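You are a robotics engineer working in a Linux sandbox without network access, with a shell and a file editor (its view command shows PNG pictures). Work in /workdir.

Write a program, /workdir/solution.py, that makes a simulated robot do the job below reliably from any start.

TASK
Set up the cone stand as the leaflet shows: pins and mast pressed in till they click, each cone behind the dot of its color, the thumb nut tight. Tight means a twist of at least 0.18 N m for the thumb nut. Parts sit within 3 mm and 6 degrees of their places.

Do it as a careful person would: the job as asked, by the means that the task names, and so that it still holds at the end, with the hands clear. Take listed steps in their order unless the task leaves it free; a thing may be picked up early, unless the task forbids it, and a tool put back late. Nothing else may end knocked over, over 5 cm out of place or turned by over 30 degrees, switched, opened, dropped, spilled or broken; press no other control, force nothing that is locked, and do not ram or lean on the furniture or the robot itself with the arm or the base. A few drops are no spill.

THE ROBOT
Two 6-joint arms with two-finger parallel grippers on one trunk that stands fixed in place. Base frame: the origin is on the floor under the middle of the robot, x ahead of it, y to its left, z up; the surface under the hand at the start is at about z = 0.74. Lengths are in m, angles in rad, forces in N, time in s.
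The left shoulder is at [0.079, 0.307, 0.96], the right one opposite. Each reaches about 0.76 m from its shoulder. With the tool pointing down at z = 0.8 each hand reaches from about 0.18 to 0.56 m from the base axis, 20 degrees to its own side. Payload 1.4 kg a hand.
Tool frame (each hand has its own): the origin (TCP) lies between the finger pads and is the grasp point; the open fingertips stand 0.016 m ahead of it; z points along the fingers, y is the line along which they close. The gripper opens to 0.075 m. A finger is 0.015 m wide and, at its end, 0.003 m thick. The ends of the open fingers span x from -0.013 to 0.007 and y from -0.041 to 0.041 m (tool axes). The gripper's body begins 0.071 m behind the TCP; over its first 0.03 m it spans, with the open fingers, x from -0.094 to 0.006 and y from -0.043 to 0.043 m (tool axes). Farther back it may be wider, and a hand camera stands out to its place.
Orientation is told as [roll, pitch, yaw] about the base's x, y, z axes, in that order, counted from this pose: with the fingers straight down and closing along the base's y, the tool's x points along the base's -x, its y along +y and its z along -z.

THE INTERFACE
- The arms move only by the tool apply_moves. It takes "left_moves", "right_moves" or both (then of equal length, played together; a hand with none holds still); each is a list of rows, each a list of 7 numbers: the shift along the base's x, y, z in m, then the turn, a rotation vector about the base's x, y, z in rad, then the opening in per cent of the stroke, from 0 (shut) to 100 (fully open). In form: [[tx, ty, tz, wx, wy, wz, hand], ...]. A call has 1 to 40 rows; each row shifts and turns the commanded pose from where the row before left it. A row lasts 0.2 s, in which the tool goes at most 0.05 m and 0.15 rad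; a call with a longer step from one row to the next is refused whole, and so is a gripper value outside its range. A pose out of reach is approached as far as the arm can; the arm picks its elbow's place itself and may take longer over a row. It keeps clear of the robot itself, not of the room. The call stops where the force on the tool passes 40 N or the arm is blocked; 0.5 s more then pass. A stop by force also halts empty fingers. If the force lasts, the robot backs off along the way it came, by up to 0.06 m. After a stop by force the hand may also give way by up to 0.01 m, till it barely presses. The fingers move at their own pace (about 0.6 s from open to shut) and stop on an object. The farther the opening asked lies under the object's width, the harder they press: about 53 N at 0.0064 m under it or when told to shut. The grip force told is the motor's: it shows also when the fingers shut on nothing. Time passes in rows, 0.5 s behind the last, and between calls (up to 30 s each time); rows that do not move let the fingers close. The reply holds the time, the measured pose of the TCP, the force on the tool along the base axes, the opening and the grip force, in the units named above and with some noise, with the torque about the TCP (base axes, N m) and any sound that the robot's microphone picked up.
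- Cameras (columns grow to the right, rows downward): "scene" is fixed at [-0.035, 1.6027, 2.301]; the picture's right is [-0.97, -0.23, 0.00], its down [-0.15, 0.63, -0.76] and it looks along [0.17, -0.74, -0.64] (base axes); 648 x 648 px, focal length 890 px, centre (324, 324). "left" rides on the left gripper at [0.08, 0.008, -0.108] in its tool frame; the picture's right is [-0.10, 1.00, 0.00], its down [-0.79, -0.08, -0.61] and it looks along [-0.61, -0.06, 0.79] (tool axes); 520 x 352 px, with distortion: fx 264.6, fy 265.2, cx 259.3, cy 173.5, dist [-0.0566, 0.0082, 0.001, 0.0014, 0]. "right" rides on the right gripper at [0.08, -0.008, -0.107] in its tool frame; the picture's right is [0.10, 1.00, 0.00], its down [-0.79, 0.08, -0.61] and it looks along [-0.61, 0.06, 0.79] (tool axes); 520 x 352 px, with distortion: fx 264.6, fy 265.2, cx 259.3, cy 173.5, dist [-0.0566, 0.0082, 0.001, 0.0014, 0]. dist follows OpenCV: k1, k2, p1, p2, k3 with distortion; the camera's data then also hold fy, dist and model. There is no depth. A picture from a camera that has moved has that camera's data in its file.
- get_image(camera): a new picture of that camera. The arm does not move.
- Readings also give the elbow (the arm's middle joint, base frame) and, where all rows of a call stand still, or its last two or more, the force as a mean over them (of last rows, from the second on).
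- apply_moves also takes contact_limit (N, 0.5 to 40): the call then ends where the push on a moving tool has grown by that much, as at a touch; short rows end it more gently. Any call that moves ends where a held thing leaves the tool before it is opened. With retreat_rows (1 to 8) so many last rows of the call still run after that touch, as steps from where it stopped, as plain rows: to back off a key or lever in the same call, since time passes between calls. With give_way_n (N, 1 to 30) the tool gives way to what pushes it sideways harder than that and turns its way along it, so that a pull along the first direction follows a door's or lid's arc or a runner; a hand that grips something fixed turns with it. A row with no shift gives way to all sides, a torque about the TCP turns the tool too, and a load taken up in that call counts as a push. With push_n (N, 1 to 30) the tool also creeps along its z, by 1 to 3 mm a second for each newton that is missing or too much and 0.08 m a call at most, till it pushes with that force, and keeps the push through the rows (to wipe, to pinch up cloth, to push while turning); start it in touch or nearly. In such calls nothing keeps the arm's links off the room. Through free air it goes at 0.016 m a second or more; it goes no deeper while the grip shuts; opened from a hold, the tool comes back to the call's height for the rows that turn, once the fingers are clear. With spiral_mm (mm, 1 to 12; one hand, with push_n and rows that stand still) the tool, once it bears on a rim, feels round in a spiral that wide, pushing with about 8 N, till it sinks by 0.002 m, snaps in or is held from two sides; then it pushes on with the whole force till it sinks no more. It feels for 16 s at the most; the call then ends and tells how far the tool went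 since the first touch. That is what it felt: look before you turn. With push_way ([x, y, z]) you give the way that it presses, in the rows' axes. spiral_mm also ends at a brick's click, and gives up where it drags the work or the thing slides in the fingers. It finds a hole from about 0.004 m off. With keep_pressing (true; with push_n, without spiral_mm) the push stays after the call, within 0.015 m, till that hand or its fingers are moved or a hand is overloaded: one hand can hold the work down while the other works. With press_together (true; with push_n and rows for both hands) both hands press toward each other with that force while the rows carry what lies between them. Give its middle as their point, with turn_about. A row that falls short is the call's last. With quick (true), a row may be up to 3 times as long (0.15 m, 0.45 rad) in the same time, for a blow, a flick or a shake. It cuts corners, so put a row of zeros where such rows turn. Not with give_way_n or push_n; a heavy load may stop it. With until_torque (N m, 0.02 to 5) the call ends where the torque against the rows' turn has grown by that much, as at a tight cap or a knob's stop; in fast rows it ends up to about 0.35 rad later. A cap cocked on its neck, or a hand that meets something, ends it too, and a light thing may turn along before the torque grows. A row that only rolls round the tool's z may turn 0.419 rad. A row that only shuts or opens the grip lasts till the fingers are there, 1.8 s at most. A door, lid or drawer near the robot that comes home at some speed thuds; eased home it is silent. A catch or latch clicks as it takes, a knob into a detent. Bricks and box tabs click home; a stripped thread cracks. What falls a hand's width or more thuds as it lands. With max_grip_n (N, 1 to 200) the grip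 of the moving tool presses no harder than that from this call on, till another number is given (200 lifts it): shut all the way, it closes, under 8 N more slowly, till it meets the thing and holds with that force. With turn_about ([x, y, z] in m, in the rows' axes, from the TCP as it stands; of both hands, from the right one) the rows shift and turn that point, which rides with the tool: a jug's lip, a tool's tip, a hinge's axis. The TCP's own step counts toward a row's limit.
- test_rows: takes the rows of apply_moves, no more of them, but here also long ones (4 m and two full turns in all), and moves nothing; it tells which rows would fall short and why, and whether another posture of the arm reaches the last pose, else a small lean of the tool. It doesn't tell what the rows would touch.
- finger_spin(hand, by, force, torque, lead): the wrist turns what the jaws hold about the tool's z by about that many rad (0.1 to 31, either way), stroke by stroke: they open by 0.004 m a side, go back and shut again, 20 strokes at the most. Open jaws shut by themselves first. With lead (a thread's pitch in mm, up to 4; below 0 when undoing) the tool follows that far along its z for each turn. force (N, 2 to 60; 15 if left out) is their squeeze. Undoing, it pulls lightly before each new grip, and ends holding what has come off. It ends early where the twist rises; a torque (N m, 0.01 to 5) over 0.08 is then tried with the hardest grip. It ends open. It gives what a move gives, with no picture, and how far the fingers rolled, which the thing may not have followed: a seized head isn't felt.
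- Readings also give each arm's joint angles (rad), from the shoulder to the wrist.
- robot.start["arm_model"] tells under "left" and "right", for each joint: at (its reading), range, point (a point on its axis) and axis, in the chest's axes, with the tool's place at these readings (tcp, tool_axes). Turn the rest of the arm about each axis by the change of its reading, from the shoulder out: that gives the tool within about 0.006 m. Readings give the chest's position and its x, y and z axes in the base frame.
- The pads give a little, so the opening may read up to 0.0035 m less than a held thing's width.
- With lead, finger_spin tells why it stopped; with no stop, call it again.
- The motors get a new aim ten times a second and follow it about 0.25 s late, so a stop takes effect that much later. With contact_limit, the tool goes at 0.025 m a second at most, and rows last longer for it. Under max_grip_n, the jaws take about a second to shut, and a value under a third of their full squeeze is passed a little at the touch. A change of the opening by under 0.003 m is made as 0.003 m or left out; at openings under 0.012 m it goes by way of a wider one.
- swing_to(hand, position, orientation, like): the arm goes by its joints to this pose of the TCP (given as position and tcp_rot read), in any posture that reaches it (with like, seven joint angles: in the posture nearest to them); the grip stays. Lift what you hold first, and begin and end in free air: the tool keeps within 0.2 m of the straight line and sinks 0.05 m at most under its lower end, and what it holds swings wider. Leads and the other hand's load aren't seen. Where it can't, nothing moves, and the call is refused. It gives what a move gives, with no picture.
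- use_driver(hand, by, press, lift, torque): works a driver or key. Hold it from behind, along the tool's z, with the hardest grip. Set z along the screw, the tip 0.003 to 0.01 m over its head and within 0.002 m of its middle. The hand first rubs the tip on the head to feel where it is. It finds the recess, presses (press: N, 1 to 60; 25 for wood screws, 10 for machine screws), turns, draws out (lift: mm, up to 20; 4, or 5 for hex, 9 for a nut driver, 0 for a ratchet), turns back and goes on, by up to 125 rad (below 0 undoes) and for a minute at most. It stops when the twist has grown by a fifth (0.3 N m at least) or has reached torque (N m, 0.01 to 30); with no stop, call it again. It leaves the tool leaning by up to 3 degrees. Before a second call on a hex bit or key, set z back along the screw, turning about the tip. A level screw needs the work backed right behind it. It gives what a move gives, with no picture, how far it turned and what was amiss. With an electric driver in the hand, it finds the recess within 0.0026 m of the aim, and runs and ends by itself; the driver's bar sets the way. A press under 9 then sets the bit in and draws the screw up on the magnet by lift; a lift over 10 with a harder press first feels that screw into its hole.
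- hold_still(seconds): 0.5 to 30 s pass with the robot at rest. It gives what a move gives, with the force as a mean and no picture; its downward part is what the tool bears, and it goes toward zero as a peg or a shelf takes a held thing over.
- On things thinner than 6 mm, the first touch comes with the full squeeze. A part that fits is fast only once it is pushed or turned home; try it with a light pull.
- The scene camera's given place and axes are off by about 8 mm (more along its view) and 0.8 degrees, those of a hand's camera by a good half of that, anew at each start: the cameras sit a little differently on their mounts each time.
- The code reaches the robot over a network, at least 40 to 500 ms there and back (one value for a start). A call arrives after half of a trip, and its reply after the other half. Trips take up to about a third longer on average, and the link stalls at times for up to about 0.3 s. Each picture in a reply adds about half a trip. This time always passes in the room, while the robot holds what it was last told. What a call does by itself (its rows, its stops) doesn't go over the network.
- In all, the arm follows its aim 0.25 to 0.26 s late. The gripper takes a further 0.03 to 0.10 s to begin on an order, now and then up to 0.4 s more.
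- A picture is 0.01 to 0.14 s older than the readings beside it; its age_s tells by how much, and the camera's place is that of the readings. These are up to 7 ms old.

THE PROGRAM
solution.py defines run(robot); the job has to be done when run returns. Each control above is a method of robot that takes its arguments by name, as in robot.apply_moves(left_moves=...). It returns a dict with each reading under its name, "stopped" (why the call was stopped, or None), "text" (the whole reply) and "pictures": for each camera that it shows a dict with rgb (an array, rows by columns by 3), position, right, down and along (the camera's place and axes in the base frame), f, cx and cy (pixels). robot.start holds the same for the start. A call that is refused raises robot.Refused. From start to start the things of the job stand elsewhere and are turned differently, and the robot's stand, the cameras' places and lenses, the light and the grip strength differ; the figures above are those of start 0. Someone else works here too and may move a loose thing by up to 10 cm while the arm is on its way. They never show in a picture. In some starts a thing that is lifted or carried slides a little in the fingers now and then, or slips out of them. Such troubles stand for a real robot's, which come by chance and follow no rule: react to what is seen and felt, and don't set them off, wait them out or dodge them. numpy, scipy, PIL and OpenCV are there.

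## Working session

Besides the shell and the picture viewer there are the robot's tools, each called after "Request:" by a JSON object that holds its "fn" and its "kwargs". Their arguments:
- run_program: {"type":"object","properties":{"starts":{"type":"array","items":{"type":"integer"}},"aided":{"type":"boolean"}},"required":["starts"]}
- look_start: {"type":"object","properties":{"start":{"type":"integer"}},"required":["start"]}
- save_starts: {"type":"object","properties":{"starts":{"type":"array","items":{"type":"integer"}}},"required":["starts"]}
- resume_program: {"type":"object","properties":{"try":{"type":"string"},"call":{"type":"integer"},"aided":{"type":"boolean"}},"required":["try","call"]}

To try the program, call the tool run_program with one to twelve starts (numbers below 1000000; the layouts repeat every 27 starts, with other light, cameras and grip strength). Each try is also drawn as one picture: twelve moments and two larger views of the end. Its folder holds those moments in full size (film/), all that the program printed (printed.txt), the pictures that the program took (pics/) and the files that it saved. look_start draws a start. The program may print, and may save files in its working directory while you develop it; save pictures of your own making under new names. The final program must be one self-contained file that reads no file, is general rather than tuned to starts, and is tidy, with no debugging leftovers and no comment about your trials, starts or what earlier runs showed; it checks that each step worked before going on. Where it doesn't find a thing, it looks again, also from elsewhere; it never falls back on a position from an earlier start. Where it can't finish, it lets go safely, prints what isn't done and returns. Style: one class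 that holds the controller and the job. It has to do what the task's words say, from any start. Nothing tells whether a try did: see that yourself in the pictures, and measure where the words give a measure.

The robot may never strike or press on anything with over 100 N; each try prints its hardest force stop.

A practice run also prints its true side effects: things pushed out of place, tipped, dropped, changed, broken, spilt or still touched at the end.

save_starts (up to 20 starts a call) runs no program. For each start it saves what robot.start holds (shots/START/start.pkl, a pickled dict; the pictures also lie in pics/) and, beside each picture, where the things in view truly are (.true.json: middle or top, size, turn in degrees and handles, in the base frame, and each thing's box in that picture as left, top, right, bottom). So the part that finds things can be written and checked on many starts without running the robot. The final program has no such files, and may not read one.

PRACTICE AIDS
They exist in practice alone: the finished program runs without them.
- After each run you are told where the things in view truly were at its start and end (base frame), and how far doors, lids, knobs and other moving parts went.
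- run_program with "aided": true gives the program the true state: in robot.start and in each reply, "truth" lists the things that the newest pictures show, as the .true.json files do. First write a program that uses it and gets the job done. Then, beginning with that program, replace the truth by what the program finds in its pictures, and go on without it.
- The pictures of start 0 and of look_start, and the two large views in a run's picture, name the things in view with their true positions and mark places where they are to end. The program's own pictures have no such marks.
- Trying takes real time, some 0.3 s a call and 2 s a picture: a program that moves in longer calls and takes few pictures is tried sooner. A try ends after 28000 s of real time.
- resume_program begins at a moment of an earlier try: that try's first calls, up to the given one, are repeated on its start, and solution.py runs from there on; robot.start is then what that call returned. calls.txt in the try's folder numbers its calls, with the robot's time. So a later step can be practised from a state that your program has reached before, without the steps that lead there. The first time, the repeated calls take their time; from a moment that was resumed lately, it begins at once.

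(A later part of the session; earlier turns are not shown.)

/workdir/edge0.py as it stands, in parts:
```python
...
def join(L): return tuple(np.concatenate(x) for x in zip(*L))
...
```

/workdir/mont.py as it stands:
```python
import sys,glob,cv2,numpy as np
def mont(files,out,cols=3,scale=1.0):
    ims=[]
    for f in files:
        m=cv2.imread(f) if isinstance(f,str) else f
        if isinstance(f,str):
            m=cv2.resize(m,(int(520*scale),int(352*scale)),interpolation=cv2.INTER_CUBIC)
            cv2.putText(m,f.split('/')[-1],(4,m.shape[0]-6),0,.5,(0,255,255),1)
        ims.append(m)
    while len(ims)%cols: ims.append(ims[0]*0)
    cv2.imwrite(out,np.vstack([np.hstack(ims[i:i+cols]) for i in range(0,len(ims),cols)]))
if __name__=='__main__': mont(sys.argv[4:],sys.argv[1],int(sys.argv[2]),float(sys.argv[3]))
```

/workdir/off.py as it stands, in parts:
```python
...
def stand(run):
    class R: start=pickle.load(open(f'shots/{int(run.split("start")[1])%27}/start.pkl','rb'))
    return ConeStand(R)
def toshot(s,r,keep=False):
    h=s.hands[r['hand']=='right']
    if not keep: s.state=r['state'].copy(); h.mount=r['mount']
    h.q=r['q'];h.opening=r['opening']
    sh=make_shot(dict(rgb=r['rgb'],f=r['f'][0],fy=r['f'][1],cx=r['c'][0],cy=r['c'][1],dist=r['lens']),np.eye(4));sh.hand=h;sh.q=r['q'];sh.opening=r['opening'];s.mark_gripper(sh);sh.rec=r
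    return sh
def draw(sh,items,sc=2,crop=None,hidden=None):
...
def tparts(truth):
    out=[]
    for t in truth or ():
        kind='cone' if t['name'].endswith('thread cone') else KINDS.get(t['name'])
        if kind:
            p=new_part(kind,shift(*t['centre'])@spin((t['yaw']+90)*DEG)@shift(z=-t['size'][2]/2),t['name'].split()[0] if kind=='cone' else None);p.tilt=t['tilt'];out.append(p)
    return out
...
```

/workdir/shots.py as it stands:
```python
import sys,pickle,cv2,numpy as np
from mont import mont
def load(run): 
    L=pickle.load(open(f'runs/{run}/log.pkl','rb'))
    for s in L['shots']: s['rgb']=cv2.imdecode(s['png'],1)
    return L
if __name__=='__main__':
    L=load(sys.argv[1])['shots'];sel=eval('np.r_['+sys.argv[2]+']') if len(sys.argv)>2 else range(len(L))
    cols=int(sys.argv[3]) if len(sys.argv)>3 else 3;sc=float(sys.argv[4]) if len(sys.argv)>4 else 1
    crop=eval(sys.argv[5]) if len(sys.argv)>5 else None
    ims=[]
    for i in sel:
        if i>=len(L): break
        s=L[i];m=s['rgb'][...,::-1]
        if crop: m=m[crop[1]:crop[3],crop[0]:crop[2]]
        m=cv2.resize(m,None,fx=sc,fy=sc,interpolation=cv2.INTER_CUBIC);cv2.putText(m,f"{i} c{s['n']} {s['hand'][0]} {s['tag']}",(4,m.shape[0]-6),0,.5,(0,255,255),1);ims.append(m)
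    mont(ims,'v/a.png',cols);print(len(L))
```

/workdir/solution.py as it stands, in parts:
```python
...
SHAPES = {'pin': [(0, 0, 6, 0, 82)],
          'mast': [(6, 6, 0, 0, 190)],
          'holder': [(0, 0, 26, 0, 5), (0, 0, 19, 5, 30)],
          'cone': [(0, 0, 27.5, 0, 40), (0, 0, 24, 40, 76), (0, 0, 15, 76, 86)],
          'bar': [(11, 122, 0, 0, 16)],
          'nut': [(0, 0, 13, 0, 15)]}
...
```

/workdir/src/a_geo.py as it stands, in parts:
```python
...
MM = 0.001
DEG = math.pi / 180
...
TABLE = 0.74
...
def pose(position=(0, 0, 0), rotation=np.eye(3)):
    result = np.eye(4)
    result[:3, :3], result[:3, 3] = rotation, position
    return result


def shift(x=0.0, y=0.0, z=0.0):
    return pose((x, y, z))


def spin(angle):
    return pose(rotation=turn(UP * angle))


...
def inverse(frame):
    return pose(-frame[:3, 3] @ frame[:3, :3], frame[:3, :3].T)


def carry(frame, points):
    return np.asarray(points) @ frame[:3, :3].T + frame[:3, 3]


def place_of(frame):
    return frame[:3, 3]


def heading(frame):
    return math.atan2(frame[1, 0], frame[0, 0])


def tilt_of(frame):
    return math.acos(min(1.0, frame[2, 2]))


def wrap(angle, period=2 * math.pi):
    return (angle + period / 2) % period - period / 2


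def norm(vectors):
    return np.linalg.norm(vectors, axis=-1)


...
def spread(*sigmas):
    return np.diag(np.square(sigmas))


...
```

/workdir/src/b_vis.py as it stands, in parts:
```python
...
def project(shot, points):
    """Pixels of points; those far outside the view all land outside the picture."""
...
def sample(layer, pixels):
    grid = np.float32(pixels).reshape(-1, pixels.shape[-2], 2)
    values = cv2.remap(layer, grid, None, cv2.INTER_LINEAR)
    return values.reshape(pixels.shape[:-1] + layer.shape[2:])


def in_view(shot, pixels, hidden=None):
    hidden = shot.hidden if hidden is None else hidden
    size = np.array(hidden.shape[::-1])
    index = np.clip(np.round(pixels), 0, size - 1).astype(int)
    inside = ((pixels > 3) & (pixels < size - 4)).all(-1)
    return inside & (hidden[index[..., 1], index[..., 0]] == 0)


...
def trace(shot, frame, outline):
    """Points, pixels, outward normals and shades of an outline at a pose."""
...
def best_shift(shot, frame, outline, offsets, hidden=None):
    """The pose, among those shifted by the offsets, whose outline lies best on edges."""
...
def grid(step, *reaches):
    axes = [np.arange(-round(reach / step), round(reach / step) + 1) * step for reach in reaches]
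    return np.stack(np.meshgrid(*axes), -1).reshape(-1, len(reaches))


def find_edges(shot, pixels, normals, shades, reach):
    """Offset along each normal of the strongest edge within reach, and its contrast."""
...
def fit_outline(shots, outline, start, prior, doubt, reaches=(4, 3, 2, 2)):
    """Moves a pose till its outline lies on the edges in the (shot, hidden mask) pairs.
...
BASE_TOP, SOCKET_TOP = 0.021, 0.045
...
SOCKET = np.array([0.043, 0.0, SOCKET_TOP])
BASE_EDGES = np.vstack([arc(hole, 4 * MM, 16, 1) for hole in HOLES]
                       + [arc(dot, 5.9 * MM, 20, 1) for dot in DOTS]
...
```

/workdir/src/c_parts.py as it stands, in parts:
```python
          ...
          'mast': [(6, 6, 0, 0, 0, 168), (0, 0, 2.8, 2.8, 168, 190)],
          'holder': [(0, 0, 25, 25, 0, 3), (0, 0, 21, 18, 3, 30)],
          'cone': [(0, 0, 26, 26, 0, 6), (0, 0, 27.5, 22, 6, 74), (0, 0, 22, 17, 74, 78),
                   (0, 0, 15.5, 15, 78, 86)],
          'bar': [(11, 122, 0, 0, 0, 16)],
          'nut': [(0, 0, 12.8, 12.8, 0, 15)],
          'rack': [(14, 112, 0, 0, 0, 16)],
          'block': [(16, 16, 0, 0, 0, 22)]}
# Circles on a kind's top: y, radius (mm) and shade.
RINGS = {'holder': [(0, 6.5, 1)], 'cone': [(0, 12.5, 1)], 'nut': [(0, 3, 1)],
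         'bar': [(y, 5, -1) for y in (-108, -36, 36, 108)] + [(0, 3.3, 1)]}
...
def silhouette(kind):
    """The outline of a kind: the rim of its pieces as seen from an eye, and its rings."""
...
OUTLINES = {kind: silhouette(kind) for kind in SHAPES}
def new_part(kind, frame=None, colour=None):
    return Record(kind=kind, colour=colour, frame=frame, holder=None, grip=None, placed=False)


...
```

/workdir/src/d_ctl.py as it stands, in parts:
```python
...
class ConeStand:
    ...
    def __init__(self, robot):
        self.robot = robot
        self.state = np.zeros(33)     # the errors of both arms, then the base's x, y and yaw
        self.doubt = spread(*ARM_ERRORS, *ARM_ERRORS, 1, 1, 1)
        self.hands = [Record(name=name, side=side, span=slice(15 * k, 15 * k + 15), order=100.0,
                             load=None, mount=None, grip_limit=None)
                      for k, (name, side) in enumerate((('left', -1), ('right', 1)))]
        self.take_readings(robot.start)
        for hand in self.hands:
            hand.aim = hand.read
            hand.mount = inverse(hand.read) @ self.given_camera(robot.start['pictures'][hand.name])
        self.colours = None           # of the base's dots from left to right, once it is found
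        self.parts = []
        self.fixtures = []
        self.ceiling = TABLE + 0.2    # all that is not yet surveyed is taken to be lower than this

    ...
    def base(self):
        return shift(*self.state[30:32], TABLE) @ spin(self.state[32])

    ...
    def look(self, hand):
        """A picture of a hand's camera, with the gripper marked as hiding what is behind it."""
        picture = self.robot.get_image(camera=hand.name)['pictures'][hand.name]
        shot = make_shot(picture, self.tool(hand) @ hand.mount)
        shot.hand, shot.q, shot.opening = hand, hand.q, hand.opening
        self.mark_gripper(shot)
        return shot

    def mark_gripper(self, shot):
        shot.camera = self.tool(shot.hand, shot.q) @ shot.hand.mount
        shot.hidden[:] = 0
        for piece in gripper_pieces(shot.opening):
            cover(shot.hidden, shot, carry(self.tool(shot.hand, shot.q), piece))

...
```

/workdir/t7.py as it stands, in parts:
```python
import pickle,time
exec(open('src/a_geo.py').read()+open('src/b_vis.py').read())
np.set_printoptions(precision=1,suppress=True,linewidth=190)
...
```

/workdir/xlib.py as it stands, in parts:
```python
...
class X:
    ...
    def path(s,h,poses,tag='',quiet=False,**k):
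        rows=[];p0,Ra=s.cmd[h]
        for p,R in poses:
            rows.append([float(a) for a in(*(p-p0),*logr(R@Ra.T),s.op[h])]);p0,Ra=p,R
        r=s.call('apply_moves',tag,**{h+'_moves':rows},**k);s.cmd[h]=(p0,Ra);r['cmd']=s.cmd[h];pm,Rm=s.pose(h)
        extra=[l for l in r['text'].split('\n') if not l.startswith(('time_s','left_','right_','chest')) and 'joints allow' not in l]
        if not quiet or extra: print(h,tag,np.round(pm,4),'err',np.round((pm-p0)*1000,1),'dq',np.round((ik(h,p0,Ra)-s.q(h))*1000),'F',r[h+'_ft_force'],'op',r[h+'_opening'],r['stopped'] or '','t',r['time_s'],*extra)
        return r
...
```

View /workdir/v/a.png

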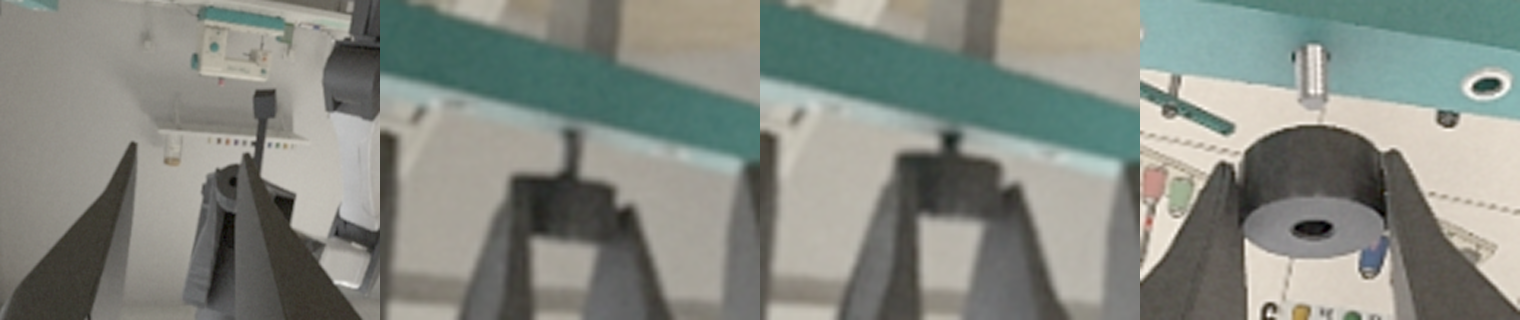

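```bash
cd /workdir; python3 - <<'E'
s=open('src/c_parts.py').read()
s=s.replace("[(0, 0, 25, 25, 0, 3), (0, 0, 21, 18, 3, 30)]","[(0, 0, 26.5, 26.5, 0, 3.7), (0, 0, 21.2, 17.6, 3.7, 30)]")
s=s.replace("""[(0, 0, 26, 26, 0, 6), (0, 0, 27.5, 22, 6, 74), (0, 0, 22, 17, 74, 78),
                   (0, 0, 15.5, 15, 78, 86)]""","""[(0, 0, 25, 25, 0, 7), (0, 0, 28, 21, 7, 73.5), (0, 0, 21, 17, 73.5, 78),
                   (0, 0, 14.3, 14.3, 78, 86)]""").replace("12.8, 12.8","12.9, 12.9").replace("(0, 6.5, 1)","(0, 6.7, 1)").replace("(0, 12.5, 1)","(0, 12.2, 1)").replace("[(0, 3, 1)]","[(0, 3.4, 1)]")
open('src/c_parts.py','w').write(s)
E
cat >> off.py <<'E'
import os
def survey_runs(): return [r for r in sorted(os.listdir('runs')) if r[:3] in('017','018','019') and os.path.getsize(f'runs/{r}/log.pkl')>3e6]
def load_survey(run,tags=('first','high','survey')):
    s=stand(run);L=load(run)['shots'];last=[r for r in L if r['tag']=='low'][0]
    s.state=last['state'].copy();s.colours=['yellow','green','red','blue']
    for r in L: s.hands[r['hand']=='right'].mount=r['mount']
    shots=[toshot(s,r,True) for r in L if r['tag'] in tags]
    T={}
    for r in L:
        for t in r['truth']: T[t['name'],tuple(np.round(t['centre'][:2],2))]=t
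    b=[t for t in T.values() if 'stand base' in t['name']][0]
    G=s.base@inverse(shift(*b['centre'][:2],TABLE)@spin((b['yaw']+90)*DEG))
    P=tparts(T.values())
    for p in P: p.frame=G@p.frame
    return s,shots,P
E
cat > t18.py <<'E'
exec(open('off.py').read())
np.set_printoptions(precision=2)
for run in survey_runs():
    s,shots,P=load_survey(run)
    for hand in s.hands:
        C={}
        def add(k,sh,pts):
            px=project(sh,np.atleast_2d(pts));v=in_view(sh,px)
            if v.any(): C.setdefault(k,[]).append(np.median(sample(sh.smooth,px)[v],0))
        for sh in shots:
            if sh.hand is not hand: continue
            add('cream',sh,carry(s.base,[(x,y,.021) for x in(-.036,.01) for y in(-.13,-.07,0,.07,.13)]))
            pins=[p for p in P if p.kind=='pin']
            c=np.mean([place_of(p.frame) for p in pins],0);add('rack',sh,[c+(0,0,.01)])
            for p in P:
                if p.kind=='holder': add('hold',sh,carry(p.frame,(0,0,.012)));add('htop',sh,carry(p.frame,[(.012,0,.03),(-.012,0,.03),(0,.012,.03)]))
                if p.kind=='cone': add(p.colour[0],sh,carry(p.frame,(0,0,.03)))
                if p.kind=='bar': add('bar',sh,carry(p.frame,[(0,y,.012) for y in(-.07,.07,.015)]))
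                if p.kind=='mast': add('tray',sh,carry(p.frame,[(-.14,y,0) for y in(-.07,-.03,0,.03)]))
        cr=np.median(C['cream'],0)
        print(run[9:],hand.name[0],cr.round(),'%.2f'%(np.std(np.array(C['cream'])[:,1])/cr[1]),' '.join(f'{k}{(np.median(C[k],0)/cr*100).astype(int)}' for k in(('hold','htop','rack','tray') if hand.side<0 else ('y','g','r','b','bar')) if k in C))
E
python3 t18.py
```

```text
0 l [202. 184. 155.] 0.06 hold[26 27 31] htop[30 30 34] rack[46 37 35] tray[27 28 33]
0 r [184. 171. 145.] 0.06 y[77 61 18] g[26 48 30] r[71 22 23] b[24 40 70] bar[32 71 77]
1 l [172. 177. 167.] 0.04 hold[28 30 34] htop[30 32 37] rack[50 42 41] tray[49 55 64]
1 r [161. 157. 146.] 0.06 y[63 51 16] g[22 44 29] r[59 17 20] b[16 28 52] bar[29 65 74]
10 l [157. 147. 127.] 0.03 hold[27 28 32] htop[28 30 34] rack[45 37 34] tray[51 56 67]
10 r [129. 120. 102.] 0.04 y[70 55 15] g[22 43 28] r[53 15 16] b[18 31 60] bar[28 58 65]
13 l [176. 169. 147.] 0.05 hold[22 22 23] htop[32 33 35] rack[48 40 37] tray[52 57 66]
13 r [174. 175. 155.] 0.06 y[69 53 16] g[25 50 31] r[61 18 20] b[20 34 60] bar[29 66 72]
2 l [235. 218. 189.] 0.05 hold[23 24 26] htop[31 32 36] rack[50 41 38] tray[53 57 66]
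2 r [246. 241. 218.] 0.05 y[61 47 16] g[19 37 24] r[49 17 19] b[15 26 43] bar[37 69 75]
21 l [208. 203. 188.] 0.06 hold[22 23 27] htop[30 31 36] rack[50 40 37] tray[52 58 68]
21 r [219. 206. 188.] 0.08 y[77 62 21] g[23 44 30] r[70 22 24] b[20 34 62] bar[36 70 77]
23 l [205. 182. 158.] 0.09 hold[21 22 24] htop[34 35 38] rack[48 39 36] tray[53 57 67]
23 r [177. 167. 149.] 0.07 y[73 56 18] g[23 45 30] r[63 18 20] b[18 31 57] bar[33 70 79]
26 l [180. 175. 157.] 0.04 hold[25 27 30] htop[28 30 35] rack[47 37 33] tray[52 56 66]
26 r [186. 182. 172.] 0.05 y[80 63 20] g[23 45 30] r[70 36 39] b[20 34 62] bar[18 45 52]
3 l [227. 217. 200.] 0.06 hold[19 20 22] htop[28 29 32] rack[46 38 34] tray[46 50 57]
3 r [229. 223. 203.] 0.06 y[64 50 17] g[20 39 26] r[56 23 26] b[15 28 52] bar[33 68 75]
5 l [226. 233. 214.] 0.03 hold[24 25 28] htop[30 32 36] rack[51 40 35] tray[54 59 69]
5 r [236. 224. 196.] 0.05 y[77 62 21] g[24 45 30] r[73 26 29] b[20 34 61] bar[34 69 76]
6 l [147. 148. 137.] 0.04 hold[24 25 29] htop[29 31 35] rack[44 37 33] tray[47 52 61]
6 r [149. 148. 134.] 0.05 y[74 59 18] g[26 48 33] r[59 18 19] b[20 33 61] bar[23 44 50]
9 l [252. 244. 217.] 0.05 hold[25 25 28] htop[37 37 40] rack[53 43 41] tray[53 58 66]
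9 r [200. 207. 194.] 0.05 y[60 46 15] g[17 35 23] r[51 16 18] b[16 29 53] bar[31 65 72]
```

```bash
cd /workdir; cat > t19.py <<'E'
exec(open('off.py').read())
R=[];B=[]
for run in survey_runs()[:6]:
    s,shots,P=load_survey(run)
    pins=[p for p in P if p.kind=='pin'];m=[p for p in P if p.kind=='mast'][0]
    c=np.mean([place_of(p.frame) for p in pins],0);f=pose((c[0],c[1],.748),m.frame[:3,:3])@spin(wrap(heading(m.frame),math.pi)-heading(m.frame))
    print(carry(inverse(f),place_of(m.frame))*1000)
    for sh in shots:
        for D,g,ends in((R,f,.1),(B,f@shift(.08,.03),.02)):
            if in_view(sh,project(sh,carry(g,[(0,ends,0),(0,-ends,0),(0,0,.03)]))).all() and norm(place_of(sh.camera)-place_of(g))<.45: D.append((sh,g))
print(len(R),len(B))
def tune(kind,data,make,p):
    data=[(sh,best_shift(sh,f,OUTLINES[kind],grid(MM,.006,.006,0))[0]) for sh,f in data[:14]]
    def cost(p):
        SHAPES[kind]=make(p);O=silhouette(kind);c=0
        for sh,f in data:
            fit=fit_outline([(sh,sh.hidden)],O,f,f,spread(.004,.004,.001,.005,.005,.02),(4,2))
            pts,px,n,sd=trace(sh,fit.frame,O);o,k=find_edges(sh,px,n,sd,3);v=in_view(sh,px)
            c+=np.where(k>.06,o**2/(o**2+1),1)[v].mean()
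        return c/len(data)
    p=np.array(p,float);best=cost(p);print(best)
    for step in(2,1,.5):
        for i in range(len(p)):
            for d in(step,-step):
                while 1:
                    q=p.copy();q[i]+=d;c=cost(q)
                    if c<best-1e-4:p,best=q,c
                    else:break
    print(kind,p.tolist(),best);cost(p);O=silhouette(kind)
    for sh,f in data[:12:3]:
        fit=fit_outline([(sh,sh.hidden)],O,f,f,spread(.004,.004,.001,.005,.005,.02),(4,2));c=100 if kind=='rack' else 30
        ims.append(cv2.resize(draw(sh,[(fit.frame,O,(0,255,255))],200/c+1,(*project(sh,place_of(f)),c)),(380,380)))
ims=[]
tune('rack',R,lambda p:[(p[0],p[1],0,0,0,p[2])],[13,110,16]);tune('block',B,lambda p:[(p[0],p[1],0,0,0,p[2])],[16,16,30]);mont(ims,'v/a.png',4)
E
time python3 t19.py
```

```text
[79.3 30.3  0. ]
[80.5 29.8  0. ]
[80.  30.6  0. ]
[80.2 30.4  0. ]
[80. 30.  0.]
[80. 30.  0.]
16 14
0.46835206802282564
rack [15.0, 115.0, 15.5] 0.16019250327871398
0.5406457952258903
block [20.0, 14.0, 28.0] 0.36510671497911523
real	0m8.482s
user	0m8.162s
sys	0m0.392s
```

View /workdir/v/a.png

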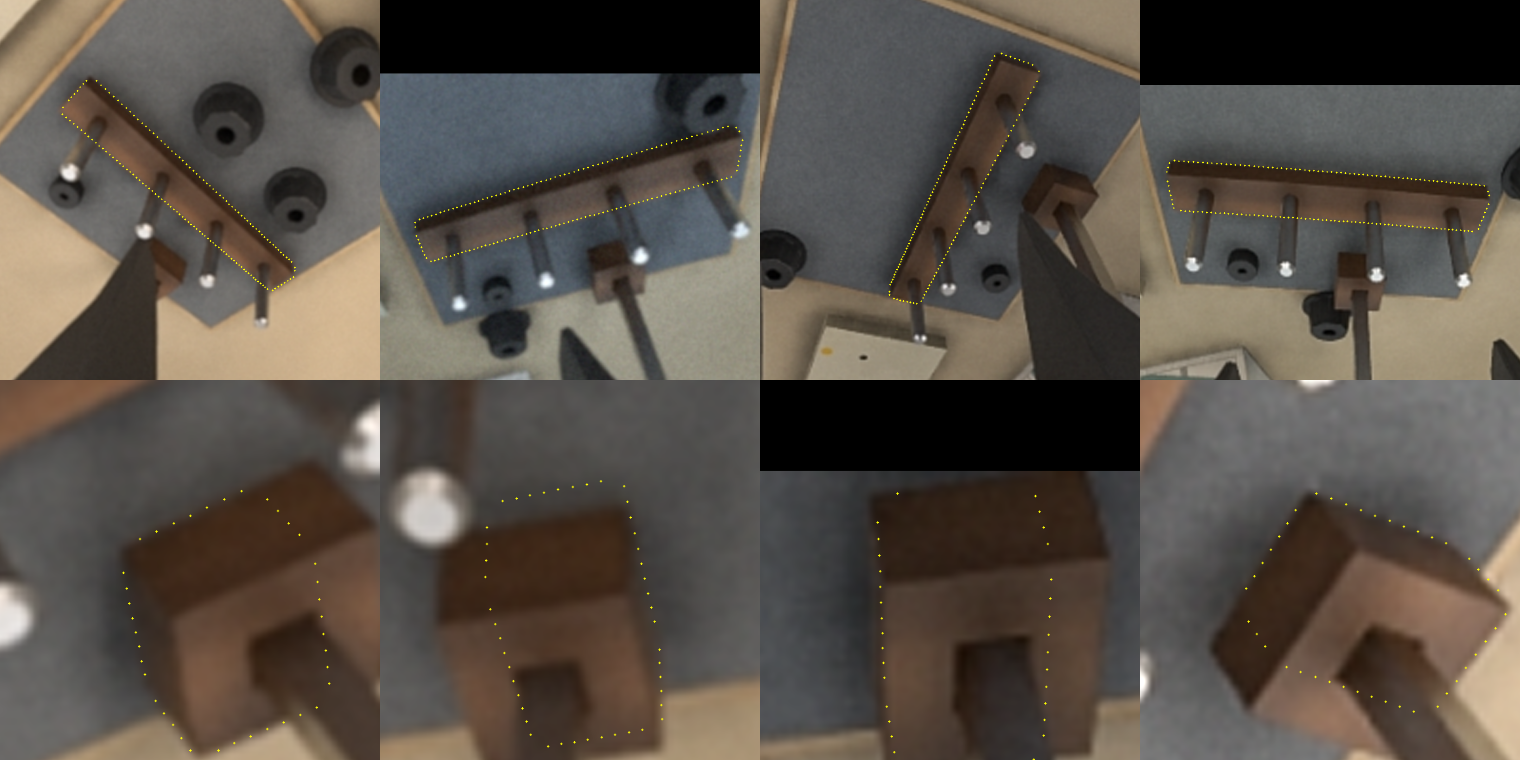

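```bash
cd /workdir; python3 - <<'E'
s=open('src/c_parts.py').read()
s=s.replace("[(14, 112, 0, 0, 0, 16)]","[(15, 115, 0, 0, 0, 16)]").replace("[(16, 16, 0, 0, 0, 22)]","[(20, 20, 0, 0, 0, 30)]")
s+='''

# ---------------------------------------------------------------------------------- finding

# Against the base's cream: log of red and of blue over green, tolerance, least and most green.
TINTS = {'dark': (-0.04, 0.12, 0.2, 0.0, 0.42), 'wood': (0.27, -0.12, 0.18, 0.1, 0.62),
         'teal': (-0.75, 0.1, 0.35, 0.2, 1.2), 'yellow': (0.24, -1.15, 0.55, 0.2, 1.0),
         'green': (-0.67, -0.44, 0.33, 0.15, 0.9), 'red': (1.15, 0.1, 0.6, 0.05, 0.6),
         'blue': (-0.58, 0.6, 0.33, 0.1, 0.7)}
# For each kind: its tint, and the height, half x, half y and radius of its middle section (mm).
SECTIONS = {'holder': ('dark', 14, 0, 0, 20), 'nut': ('dark', 11, 0, 0, 11), 'cone': (None, 35, 0, 0, 22),
            'bar': ('teal', 15, 9, 120, 0), 'rack': ('wood', 16, 13, 113, 0)}
CELL = 0.004
CELLS = np.stack(np.meshgrid(np.arange(0.1, 0.86, CELL), np.arange(-0.76, 0.76, CELL), indexing='ij'), -1)


def tint_mask(shot, tint):
    red, blue, tolerance, least, most = TINTS[tint]
    r, g, b = np.moveaxis((shot.smooth + 1) / shot.hand.cream, 2, 0)
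    near = np.hypot(np.log(r / g) - red, np.log(b / g) - blue) < tolerance
    return np.float32(near & (g > least) & (g < most))


def likely_places(shots, kind, tint, count):
    """Upright poses, best first, where the shots agree on a patch of the tint of the kind's size."""
    height, half_x, half_y, radius = np.array(SECTIONS[kind][1:]) * MM
    points = np.dstack([CELLS, np.full(CELLS.shape[:2], TABLE + height)])
    votes, sights = 0, 0
    for shot in shots:
        pixels = project(shot, points)
        weight = in_view(shot, pixels) / norm(points - place_of(shot.camera)) ** 2
        votes, sights = votes + weight * sample(tint_mask(shot, tint), pixels), sights + weight
    share = np.float32(votes / (sights + 0.3))
    size = int((half_y + radius) / CELL) + 6
    x, y = np.mgrid[-size:size + 1, -size:size + 1] * CELL
    yaws, scores = np.arange(-90, 90, 4 if half_y else 180) * DEG, []
    for yaw in yaws:
        out = np.hypot(np.maximum(abs(x * math.cos(yaw) + y * math.sin(yaw)) - half_x, 0),
                       np.maximum(abs(y * math.cos(yaw) - x * math.sin(yaw)) - half_y, 0)) - radius
        inside, around = out <= 0, (out > 2 * CELL) & (out < 5 * CELL)
        scores.append(cv2.filter2D(share, -1, inside / inside.sum() - 0.6 * around / around.sum()))
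    best, frames = np.max(scores, 0), []
    while len(frames) < count and best.max() > 0.25:
        i, j = np.unravel_index(best.argmax(), best.shape)
        frames.append(shift(*CELLS[i, j], TABLE + 4 * MM) @ spin(yaws[np.argmax([s[i, j] for s in scores])]))
        best[norm(CELLS - CELLS[i, j]) < 1.5 * (half_x + radius)] = 0
    return frames


def sight_of(shot, hidden, kind, frame):
    """How much of a kind's outline at a pose lies in a shot, and how large."""
    if carry(inverse(shot.camera), place_of(frame))[2] < 0.03:
        return 0.0
    seen = in_view(shot, trace(shot, frame, OUTLINES[kind])[1], hidden)
    return seen.sum() * seen.mean()


def match(views, kind, frame, reach, doubt):
    """Looks for a kind in (shot, hidden mask) pairs, within reach of a pose."""
    outline = OUTLINES[kind]
    step = max(0.7 * MM, reach / 10)
    shifted = [best_shift(shot, frame, outline, grid(step, reach, reach, 0), hidden) for shot, hidden in views]
    start = max(shifted, key=lambda pair: pair[1])[0]
    return fit_outline(views, outline, start, start, doubt, (5, 4, 3, 2, 2))
'''
open('src/c_parts.py','w').write(s)
s=open('src/d_ctl.py').read()
s=s.replace("""        self.mark_gripper(shot)
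        return shot.camera @ seen
""","""        self.mark_gripper(shot)
        pixels = project(shot, carry(shot.camera @ seen, PLAIN))
        plain = in_view(shot, pixels, views[0][1])
        if plain.sum() > 8:
            cream = np.median(sample(shot.smooth, pixels)[plain], 0)
            shot.hand.cream = cream if shot.hand.cream is None else 0.8 * shot.hand.cream + 0.2 * cream
        return shot.camera @ seen
""").replace("load=None, mount=None, grip_limit=None","load=None, mount=None, cream=None")
open('src/d_ctl.py','w').write(s)
s=open('src/b_vis.py').read()
s=s.replace("BASE_EDGES = ","PLAIN = np.array([(x, y, BASE_TOP) for x in (-0.036, 0.005) for y in np.linspace(-0.13, 0.13, 9)])\nBASE_EDGES = ",1)
open('src/b_vis.py','w').write(s)
s=open('off.py').read()
s=s.replace("    T={}\n","""    for h in s.hands: h.cream=np.median([np.median(sample(sh.smooth,px)[in_view(sh,px)],0) for sh in shots if sh.hand is h for px in[project(sh,carry(s.base,PLAIN))] if in_view(sh,px).sum()>8],0)
    T={}
""")
open('off.py','w').write(s)
E
cat > t20.py <<'E'
exec(open('off.py').read())
np.set_printoptions(precision=0)
for run in survey_runs()[int(sys.argv[1]):int(sys.argv[2])]:
    s,shots,P=load_survey(run);print(run);t0=time.time()
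    pins=[p for p in P if p.kind=='pin'];c=np.mean([place_of(p.frame) for p in pins],0);P.append(new_part('rack',shift(c[0],c[1],.748)))
    for kind,col,n in(('rack',None,2),('holder',None,7),('nut',None,8),('bar',None,2),*[('cone',c,2) for c in s.colours]):
        out=[]
        for f in likely_places(shots,kind,col or SECTIONS[kind][0],n):
            views=sorted([(sh,sh.hidden) for sh in shots],key=lambda v:-sight_of(*v,kind,f))[:3]
            doubt=spread(.005,.005,.005,*[.01 if kind in('rack','cone') else .15]*2,.06)
            fit=match(views,kind,f,.01,doubt)
            T=[p for p in P if p.kind==kind and p.colour==col];t=min(T,key=lambda p:norm(place_of(p.frame)-place_of(f)));d=(place_of(fit.frame)-place_of(t.frame))*1000
            if kind=='nut' and any(norm(place_of(p.frame)-place_of(f))<.025 for p in P if p.kind=='holder'): continue
            out.append(f'{fit.share:.2f}/{fit.hits} '+(f'{d} t{tilt_of(fit.frame)/DEG:.0f}/{getattr(t,"tilt",0)}' if norm(d)<30 else f'X{place_of(f)[:2]*1000}'))
        print('  ',col or kind,' | '.join(out).replace('.]',']').replace('. ',' '))
    print(time.time()-t0)
E
python3 t20.py 0 3
```

```text
017_start0
   rack 0.63/227 [-2  2  0] t1/0 | 0.74/260 [  3  10 -10] t0/0
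   holder 0.70/128 [-0  1 -1] t0/0 | 0.38/70 [ 2  7 -1] t16/18 | 0.69/125 [ 2 -1 -2] t2/0 | 0.68/115 [-2  1  1] t1/0 | 0.25/45 X[512 168] | 0.26/42 [27  7 -0] t3/0 | 0.09/8 X[320 756]
   nut 0.80/83 [-1 -0  0] t5/0
   bar 0.91/344 [ 0 -2  2] t0/0 | 0.91/345 [ 0 -2  2] t0/0
   yellow 0.78/152 [-1 -1 -1] t1/0 | 0.19/37 [ 14 -11  -6] t0/0
   green 0.61/129 [-0  1 -1] t1/0 | 0.20/42 [ 17 -23  -3] t0/0
   red 0.82/159 [ 0 -0 -0] t0/0 | 0.40/72 [  6 -16 -11] t1/0
   blue 0.78/169 [ 0  0 -2] t0/0 | 0.07/15 X[ 500 -344]
6.9766504764556885
017_start1
   rack 0.82/375 [ 1 -0 -1] t0/0 | 0.74/338 [ 2 14 -1] t0/0
   holder 0.85/167 [ 1  4 -1] t14/14 | 0.93/155 [ 0  2 -1] t2/0 | 0.74/107 [ 5 -0 -7] t13/11 | 0.67/122 [ 3  1 -4] t1/0 | 0.10/5 X[320 720] | 0.26/44 X[540 200] | 0.21/37 X[568 104]
   nut 0.20/21 X[472 108] | 0.23/24 X[472  88] | 0.32/34 X[476 236]
   bar 0.88/416 [ 6 -1  1] t17/0 | 0.68/290 [ 7 -4 -3] t15/0
   yellow 0.75/159 [ 3  0 -1] t0/0 | 0.64/127 [ 5 -0 -3] t0/0
   green 0.63/128 [1 0 1] t0/0 | 0.24/50 X[ 444 -352]
   red 0.67/128 [ 3 -0 -0] t1/0 | 0.33/59 [  7 -10  -4] t0/0
   blue 0.68/154 [ 2  0 -2] t1/0 | 0.21/47 [-22  18  -5] t0/0
7.729796648025513
018_start10
   rack 0.74/260 [ 4  1 -1] t1/0 | 0.65/249 [ 7 13 -9] t1/0
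   holder 0.71/132 [ 1  2 -1] t1/0 | 0.93/111 [ 4 -1  6] t2/0 | 0.82/148 [0 3 2] t1/0 | 0.85/93 [ 3 -3  5] t1/0 | 0.18/32 X[472 256] | 0.16/29 X[ 400 -356] | 0.11/20 X[ 404 -388]
   nut 0.66/73 [ 0 -1  3] t4/0
   bar 0.57/234 [-3 -6 -5] t4/3 | 0.56/230 [-3 -6 -5] t4/3
   yellow 0.59/117 [-4  1 -5] t1/0 | 0.20/39 [  9 -19  -6] t0/0
   green 0.54/110 [-1 -6 -1] t0/0 | 0.40/81 [  2 -14 -10] t0/0
   red 0.50/104 [-6  2 -1] t1/0 | 0.37/73 [ -1 -11 -12] t1/0
   blue 0.62/132 [-3 -1  0] t0/0 | 0.08/18 [ 12 -22  -2] t0/0
7.13613486289978
```

```bash
cd /workdir; grep -h "other arm\|left the tool\|out of reach" runs/*/printed.txt | cut -c1-330 | sort | uniq | head -5; cat > t21.py <<'E'
exec(open('off.py').read())
np.set_printoptions(precision=2)
ims=[]
for run in survey_runs()[:12:2]:
    s,shots,P=load_survey(run)
    pts=np.dstack([CELLS,np.full(CELLS.shape[:2],TABLE+.002)])
    cols=[];
    for sh in shots:
        px=project(sh,pts);c=sample(sh.smooth,px)/sh.hand.cream;c[~in_view(sh,px)]=np.nan;cols.append(c)
    med=np.nan_to_num(np.nanmedian(cols,0))+1e-3
    r,g,b=np.moveaxis(med,2,0)
    def v(m): return m[::-1,::-1]
    ims+=[v(np.uint8(np.clip(med*200,0,255))[...,::-1]),v(cv2.applyColorMap(np.uint8(np.clip((np.log(r/b)+.3)*400,0,255)),cv2.COLORMAP_JET))]
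    for name,p in(('front',(-.12,0)),('left',(-.1,.62)),('floor',(-.27,0))):
        i,j=np.unravel_index(norm(CELLS-carry(s.base,(*p,0))[:2]).argmin(),r.shape);print(name,np.array([np.log(r/g)[i,j],np.log(b/g)[i,j],g[i,j]]),end=' ')
    print()
mont([np.ascontiguousarray(i) for i in ims],'v/a.png',4)
E
python3 t21.py 2>/dev/null
```

```text
    raise RuntimeError(f'the {hand.name} arm was stopped: {reply["stopped"] or "out of reach"}')
   [132 t256] right hand out of reach, approached as far as the arm can: row 16 (row 16: the arm would meet the other arm; short by 0.012 m and 0.035 rad)
   [357 t773] stopped in row 3 (left hand): the held thing left the tool; the commanded pose is now the measured one
RuntimeError: the right arm was stopped: out of reach
right  [0.3197 0.0901 0.8617] err [  1.4 -10.6   5.8] dq [ 24.  47. -61.  33.  33.  96.] F [-6.5, -11.6, -1.5] op 0.0749  t 132.1 right hand out of reach, approached as far as the arm can: row 9 (row 9: the arm would meet the other arm; short by 0.011 m and 0.07 rad)
front [ 0.05 -0.04  0.62] left [ 0.05 -0.06  0.9 ] floor [0.04 0.01 0.68] 
front [ 0.05 -0.05  0.92] left [ 0.04 -0.06  0.92] floor [0.01 0.07 0.6 ] 
front [ 0.06 -0.08  0.86] left [ 0.05 -0.06  0.87] floor [0.02 0.01 0.5 ] 
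front [ 0.04 -0.07  0.89] left [ 0.04 -0.06  0.91] floor [0.01 0.03 0.65] 
front [ 0.04 -0.05  0.89] left [ 0.04 -0.06  0.77] floor [0.01 0.04 0.3 ] 
front [ 0.05 -0.05  0.79] left [ 0.05 -0.06  0.88] floor [0.   0.04 0.35] 
```

View /workdir/v/a.png

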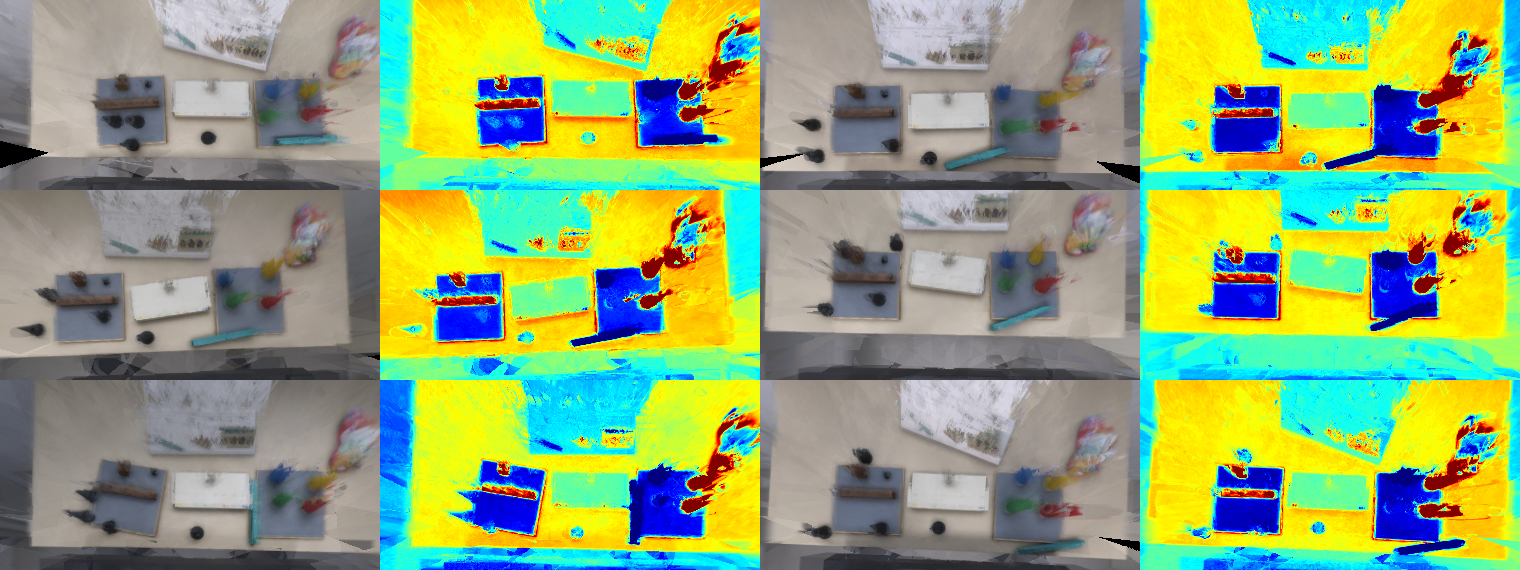

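```bash
cd /workdir; grep -n "bear" x[2-7].py | cut -c1-230; grep -h "bear" runs/007_start4/printed.txt | cut -c1-150 | head -9; grep -h "bear" runs/011_start4/printed.txt runs/013_start4/printed.txt runs/014_start4/printed.txt | cut -c1-140
```

```text
x2.py:19:        s.bear(L, goal, hole, [0, 1, 2, 3, 3]); s.look(L, 'touch')
x2.py:20:        s.bear(L, shift(z=-0.003) @ goal, hole, [3] * 7, 1.0); s.look(L, 'wiggle'); print('  foot off', (place_of(s.true_frame('pin', hole)) - hole) * 1000)
x2.py:23:            s.bear(L, shift(z=-0.003) @ goal, hole, [3] * 11, 2.0); s.look(L, 'wiggle2')
x2.py:27:            r = s.bear(L, shift(z=-depth) @ goal, hole, np.linspace(f0, f, 3)); f0 = f
x2.py:31:        s.bear(L, shift(z=-depth) @ goal, hole, np.linspace(f0, 0, 7))
x3.py:10:    s.bear(R, shift(z=-0.006) @ goal, p, [1] * 5, 1.0); s.look(R, 'wiggle'); s.off(h, top)
x3.py:12:    s.bear(R, shift(z=-0.070) @ goal, p, [1, 3, 3])
x3.py:19:    s.bear(R, shift(z=-0.066) @ goal, p, [1, 2, 2]); s.off(c, top)
x3.py:20:    s.bear(R, shift(z=-0.070) @ goal, p, [2, 4, 4]); s.look(R, 'down'); s.off(c, top)
x3.py:29:    s.bear(L, goal, p, [0, 1, 2, 3, 3]); s.look(L, 'touch')
x3.py:30:    s.bear(L, shift(z=-0.004) @ goal, p, [3] * 7, 1.0); s.look(L, 'wiggle'); s.look(R, 'wiggle'); s.off(m, top)
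x3.py:33:        s.bear(L, shift(z=-0.004) @ goal, p, [3] * 11, 2.0); s.look(L, 'wiggle2'); s.off(m, top)
x3.py:38:        r = s.bear(L, shift(z=-depth - 0.003) @ goal, p, np.linspace(f0, f, 3)); f0 = f
x3.py:42:    s.bear(L, shift(z=-depth) @ goal, p, np.linspace(f0, 0, 7))
x4.py:12:    s.bear(L, goal, p, [0, 1, 2, 3, 3]); s.look(L, 'touch')
x4.py:13:    s.bear(L, shift(z=-0.004) @ goal, p, [3] * 7, 1.0); s.look(L, 'wiggle'); s.look(R, 'wiggle'); s.off(m, top)
x4.py:16:        s.bear(L, shift(z=-0.004) @ goal, p, [3] * 11, 2.0); s.look(L, 'wiggle2'); s.off(m, top)
x4.py:21:        r = s.bear(L, shift(z=-depth - 0.003) @ goal, p, np.linspace(f0, f, 3)); f0 = f
x4.py:25:    s.bear(L, shift(z=-depth) @ goal, p, np.linspace(f0, 0, 7))
x5.py:18:        s.bear(R, shift(z=-z) @ goal, p, [1] * 7, 1.0); s.off(b, top)
x6.py:11:    s.bear(L, goal, p, [0, 1, 2, 3, 3]); s.off(n, top)
x6.py:12:    s.bear(L, shift(z=-0.001) @ goal, p, [3] * 7, 1.0); s.off(n, top); s.look(L, 'on'); s.look(R, 'on'); s.park(R)
x6.py:26:        s.bear(L, pose(p + UP * z) @ spin(a) @ g, p, [0, 0])
[37 t75] bear 3 off [-1.8  0.3  0.1] rot [0.4 0.3 0. ] dq [ 3.6 -0.4 -2.4 11.4  4.6  2. ] F [-0.9  0.8  1.9] T [0. 2. 1.] open 10.9
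[39 t77] bear 3 off [-0.4  0.3  0.6] rot [0.3 0.1 0.1] dq [ 1.6 -0.3 -3.9  8.8  4.6  2. ] F [ 2.4 -1.4  3.1] T [6. 7. 4.] open 10.9
[41 t79] bear 6 off [-0.6  0.6 -0.4] rot [0.3 0.1 0. ] dq [ 0.6  1.1 -1.   4.5  2.6  0. ] F [ 0.5 -1.9  2.7] T [ 8. -3.  4.] open 10.9
[42 t81] bear 10 off [-2.3 -0.2 -1.2] rot [ 0.5  0.3 -0.2] dq [5.6 2.1 0.4 6.1 4.6 0. ] F [-2.6  2.1  7.6] T [-10.   2.  -1.] open 10.9
[43 t82] bear 14 off [-2.5  1.4 -3. ] rot [ 0.5  0.6 -0. ] dq [1.6 6.3 1.5 5.7 2.6 0. ] F [ 1.2 -0.1  9.8] T [-6. -8.  1.] open 10.9
[44 t84] bear 18 off [-2.5  1.8 -1.4] rot [0.6 0.6 0. ] dq [ 0.6  2.2 -0.8 13.2  2.6  0. ] F [ 2.  -1.5 15.5] T [-8. -9.  2.] open 10.9
[45 t85] bear 22 off [-5.1  2.2 -5.6] rot [ 0.9  1.1 -0.2] dq [ 3.6 11.   4.2  9.3  2.6 -1. ] F [ 1.6 -0.5 17.6] T [-28. -27.  -4.] open 10.9
[46 t87] bear 26 off [-7.   3.9 -4. ] rot [ 1.2  1.7 -0.1] dq [ 1.6  6.5 -0.4 30.4  0.6 -1. ] F [-0.3  0.  24.5] T [-22. -26.  -3.] open 10.9
[47 t88] bear 30 off [-7.9  4.5 -1.5] rot [ 1.4  2.  -0.1] dq [ 1.6  0.7 -5.5 47.3  0.6 -1. ] F [-0.8 -1.  30.5] T [-24. -35.   5.] open 10.9
[134 t258] bear 3 off [ 0.6  1.1 -3.5] rot [0.3 0.1 0.1] dq [-1.4  3.6  7.6 -8.1  3.6 -0.2] F [ 6.6 -6.2  1.3] T [ 5. -3.  0.] open 11.2
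[136 t261] bear 3 off [-0.8 -0.2 -6.1] rot [ 0.4  0.2 -0.1] dq [  2.6   6.2  13.4 -12.5   3.6  -0.2] F [ 0.2  0.7 -0.5] T [ 0. -7.  0.] open
[139 t263] bear 4 off [-0.5  0.3 -3.8] rot [ 0.2  0.2 -0. ] dq [ 0.6  4.2  7.4 -6.6  1.6 -0.2] F [ 1.9 -0.6  2.1] T [ 7. -2.  1.] open 11.2
[140 t264] bear 5 off [-1.4  0.8 -3.2] rot [0.3 0.4 0.1] dq [ 0.6  3.9  5.4 -0.2  1.6  1.8] F [ 1.8 -1.7  3.5] T [ 1. -2. -1.] open 11.2
[141 t266] bear 6 off [-1.7  0.9  3.2] rot [0.1 0.2 0.2] dq [ 0.6 -5.9 -3.8 13.7  1.6  3.8] F [ 4.1 -2.7  8.6] T [11.  8.  1.] open 11.2
[142 t267] bear 8 off [-2.1  1.3  2.5] rot [0.2 0.2 0.1] dq [ 0.6 -5.8 -1.  12.8  1.6  1.8] F [ 2.2 -1.1  9.6] T [5. 5. 2.] open 11.2
[143 t269] bear 10 off [-2.6  0.5  3. ] rot [ 0.2  0.2 -0. ] dq [ 2.6 -6.1 -2.7 14.8  1.6  1.8] F [ 5.1 -3.1 11.4] T [ 6.  2. -2.] open 11.2
[144 t270] bear 14 off [-2.4  1.1  2.1] rot [ 0.2  0.4 -0. ] dq [ 0.6 -4.1 -2.7 14.8 -0.4 -0.2] F [-4.3  2.7 11.8] T [ -1. -15.  -2.] open 1
[145 t272] bear 18 off [-3.5 -0.1  2.6] rot [ 0.4  0.2 -0.3] dq [ 5.6 -6.5 -0.5 14.   3.6 -0.2] F [-3.3  2.1 18.2] T [-19.  -5.  -4.] open 1
[146 t273] bear 22 off [-4.2  1.3  1.6] rot [ 0.4  0.6 -0.3] dq [ 2.6 -6.7  3.3 15.4 -0.4 -2.2] F [ 1.2 -0.6 22. ] T [-3. -4.  2.] open 11.2
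[147 t275] bear 26 off [-5.   1.2  2.2] rot [ 0.5  0.8 -0.3] dq [ 3.6 -4.5 -3.1 24.5 -0.4 -2.2] F [ 3.4 -2.8 28.4] T [-6. -1. -1.] open 11.2
[148 t276] bear 30 off [-5.   1.8 -3.1] rot [ 0.7  1.2 -0.3] dq [ 2.6  4.1  3.3 16.6 -0.4 -2.2] F [ 2.6 -2.5 29.2] T [5. 0. 9.] open 11.2
[150 t279] bear 0 off [0.  0.4 0.6] rot [ 0.1 -0.3  0. ] dq [ 0.6 -4.9  6.  -5.1  3.6 -0.2] F [-5.8  4.  -3.9] T [ -1. -42.  -2.] open 11.2
[171 t333] bear 1 off [ 0.4 -0.5 -3.9] rot [-0.3  0.1  0. ] dq [-0.1  5.7  3.2 -2.3  3.5 -3.6] F [ 3.6  3.4 -0.9] T [-1.  2. -7.] open 21.8
[172 t335] bear 1 off [-0.3  0.3 -3.5] rot [-0.3 -0.1  0.2] dq [ 1.9  3.8  5.2 -4.4  3.5 -4.6] F [-1.6 -0.8 -0.7] T [-2.  7.  0.] open 21.8
[173 t337] bear 1 off [-0.7  0.9 -0.8] rot [ 0.1 -0.1  0.2] dq [ 1.9 -1.8  7.4 -8.  -1.5 -1.6] F [-6.6 -3.  -4. ] T [11. -8.  5.] open 21.8
[174 t340] bear 1 off [-1.6  1.9  4.4] rot [ 0.7 -0.2  0.5] dq [  1.9  -8.1   1.7  -2.  -10.5  -1.6] F [2.4 0.4 1.7] T [10. -3.  9.] open 21
[175 t342] bear 1 off [0.3 0.4 3.1] rot [ 0.7 -0.3  0.2] dq [-2.1 -7.9  6.9 -9.4 -8.5 -1.6] F [-0.5  0.7  0.1] T [-5.  6. -3.] open 21.8
[176 t344] bear 1 off [0.3 1.1 7.8] rot [ 1.1 -0.6  0.3] dq [ -2.1 -13.5   0.6  -4.5 -12.5  -1.6] F [5.  2.5 3.4] T [-9.  2. -3.] open 21.8
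[203 t405] bear 3 off [-1.5  0.2 -2.5] rot [ 0.3  0.6 -0. ] dq [ 0.7  5.8 -0.9  6.9 -2.5  0.8] F [-2.7  3.8 -1.8] T [ 3. -2.  0.] open 25.0
[204 t407] bear 3 off [-1.5  0.3 -5.4] rot [ 0.1  0.8 -0.1] dq [-1.3  4.4 12.  -4.8 -7.5 -2.2] F [ 2.4 -2.2  2.9] T [ 0.  2. -3.] open 24.6
[211 t420] bear 0 off [ 2.7  1.6 -0.3] rot [ 1.1 -0.3  0.2] dq [  1.5  16.6 -29.5  17.2  20.    1.9] F [ 5.1 -1.2  1.8] T [ 8. 11. -1.] open
[219 t438] bear 0 off [3.4 1.  1.8] rot [ 0.6 -0.6 -0. ] dq [ -0.5  10.6 -26.5  12.2  13.   -3.1] F [-1.7  1.2 -1.8] T [  4. -20.   3.] open
[227 t455] bear 0 off [2.7 1.4 1.8] rot [ 0.4 -0.5  0.2] dq [ -1.5   5.6 -17.5   7.2  11.    0.9] F [-3.2  1.2  0.1] T [ 1. -6.  7.] open 25
[235 t472] bear 0 off [2.4 0.7 3.1] rot [ 0.3 -0.6  0.2] dq [ -0.5   3.6 -19.1   7.9   9.    1.9] F [-3.9  2.  -0.2] T [-1. -2.  1.] open 24
[243 t488] bear 0 off [2.3 1.  1.4] rot [ 0.7 -0.5  0.2] dq [  1.5   6.6 -18.1   7.9  16.    3.9] F [-3.8  1.7  0.7] T [-3. -4.  4.] open 25
[251 t506] bear 0 off [2.2 0.5 2.3] rot [ 0.7 -0.3  0.2] dq [  1.5  12.5 -31.7  18.5  13.    3.9] F [ 4.2 -1.2  2.1] T [  2. -10.   3.] open
[259 t524] bear 0 off [2.5 0.3 1.9] rot [ 0.4 -0.6  0.4] dq [  1.5   2.5 -12.7   0.5  13.    7.9] F [-0.1  0.4 -0.1] T [ 1. -3. -1.] open 24
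[267 t541] bear 0 off [2.4 1.9 1.8] rot [ 0.6 -0.6  0.8] dq [-0.5 -1.5 -5.7 -2.5 16.  12.9] F [ 3.5 -1.4  1.7] T [ 4. 10.  5.] open 25.0
```

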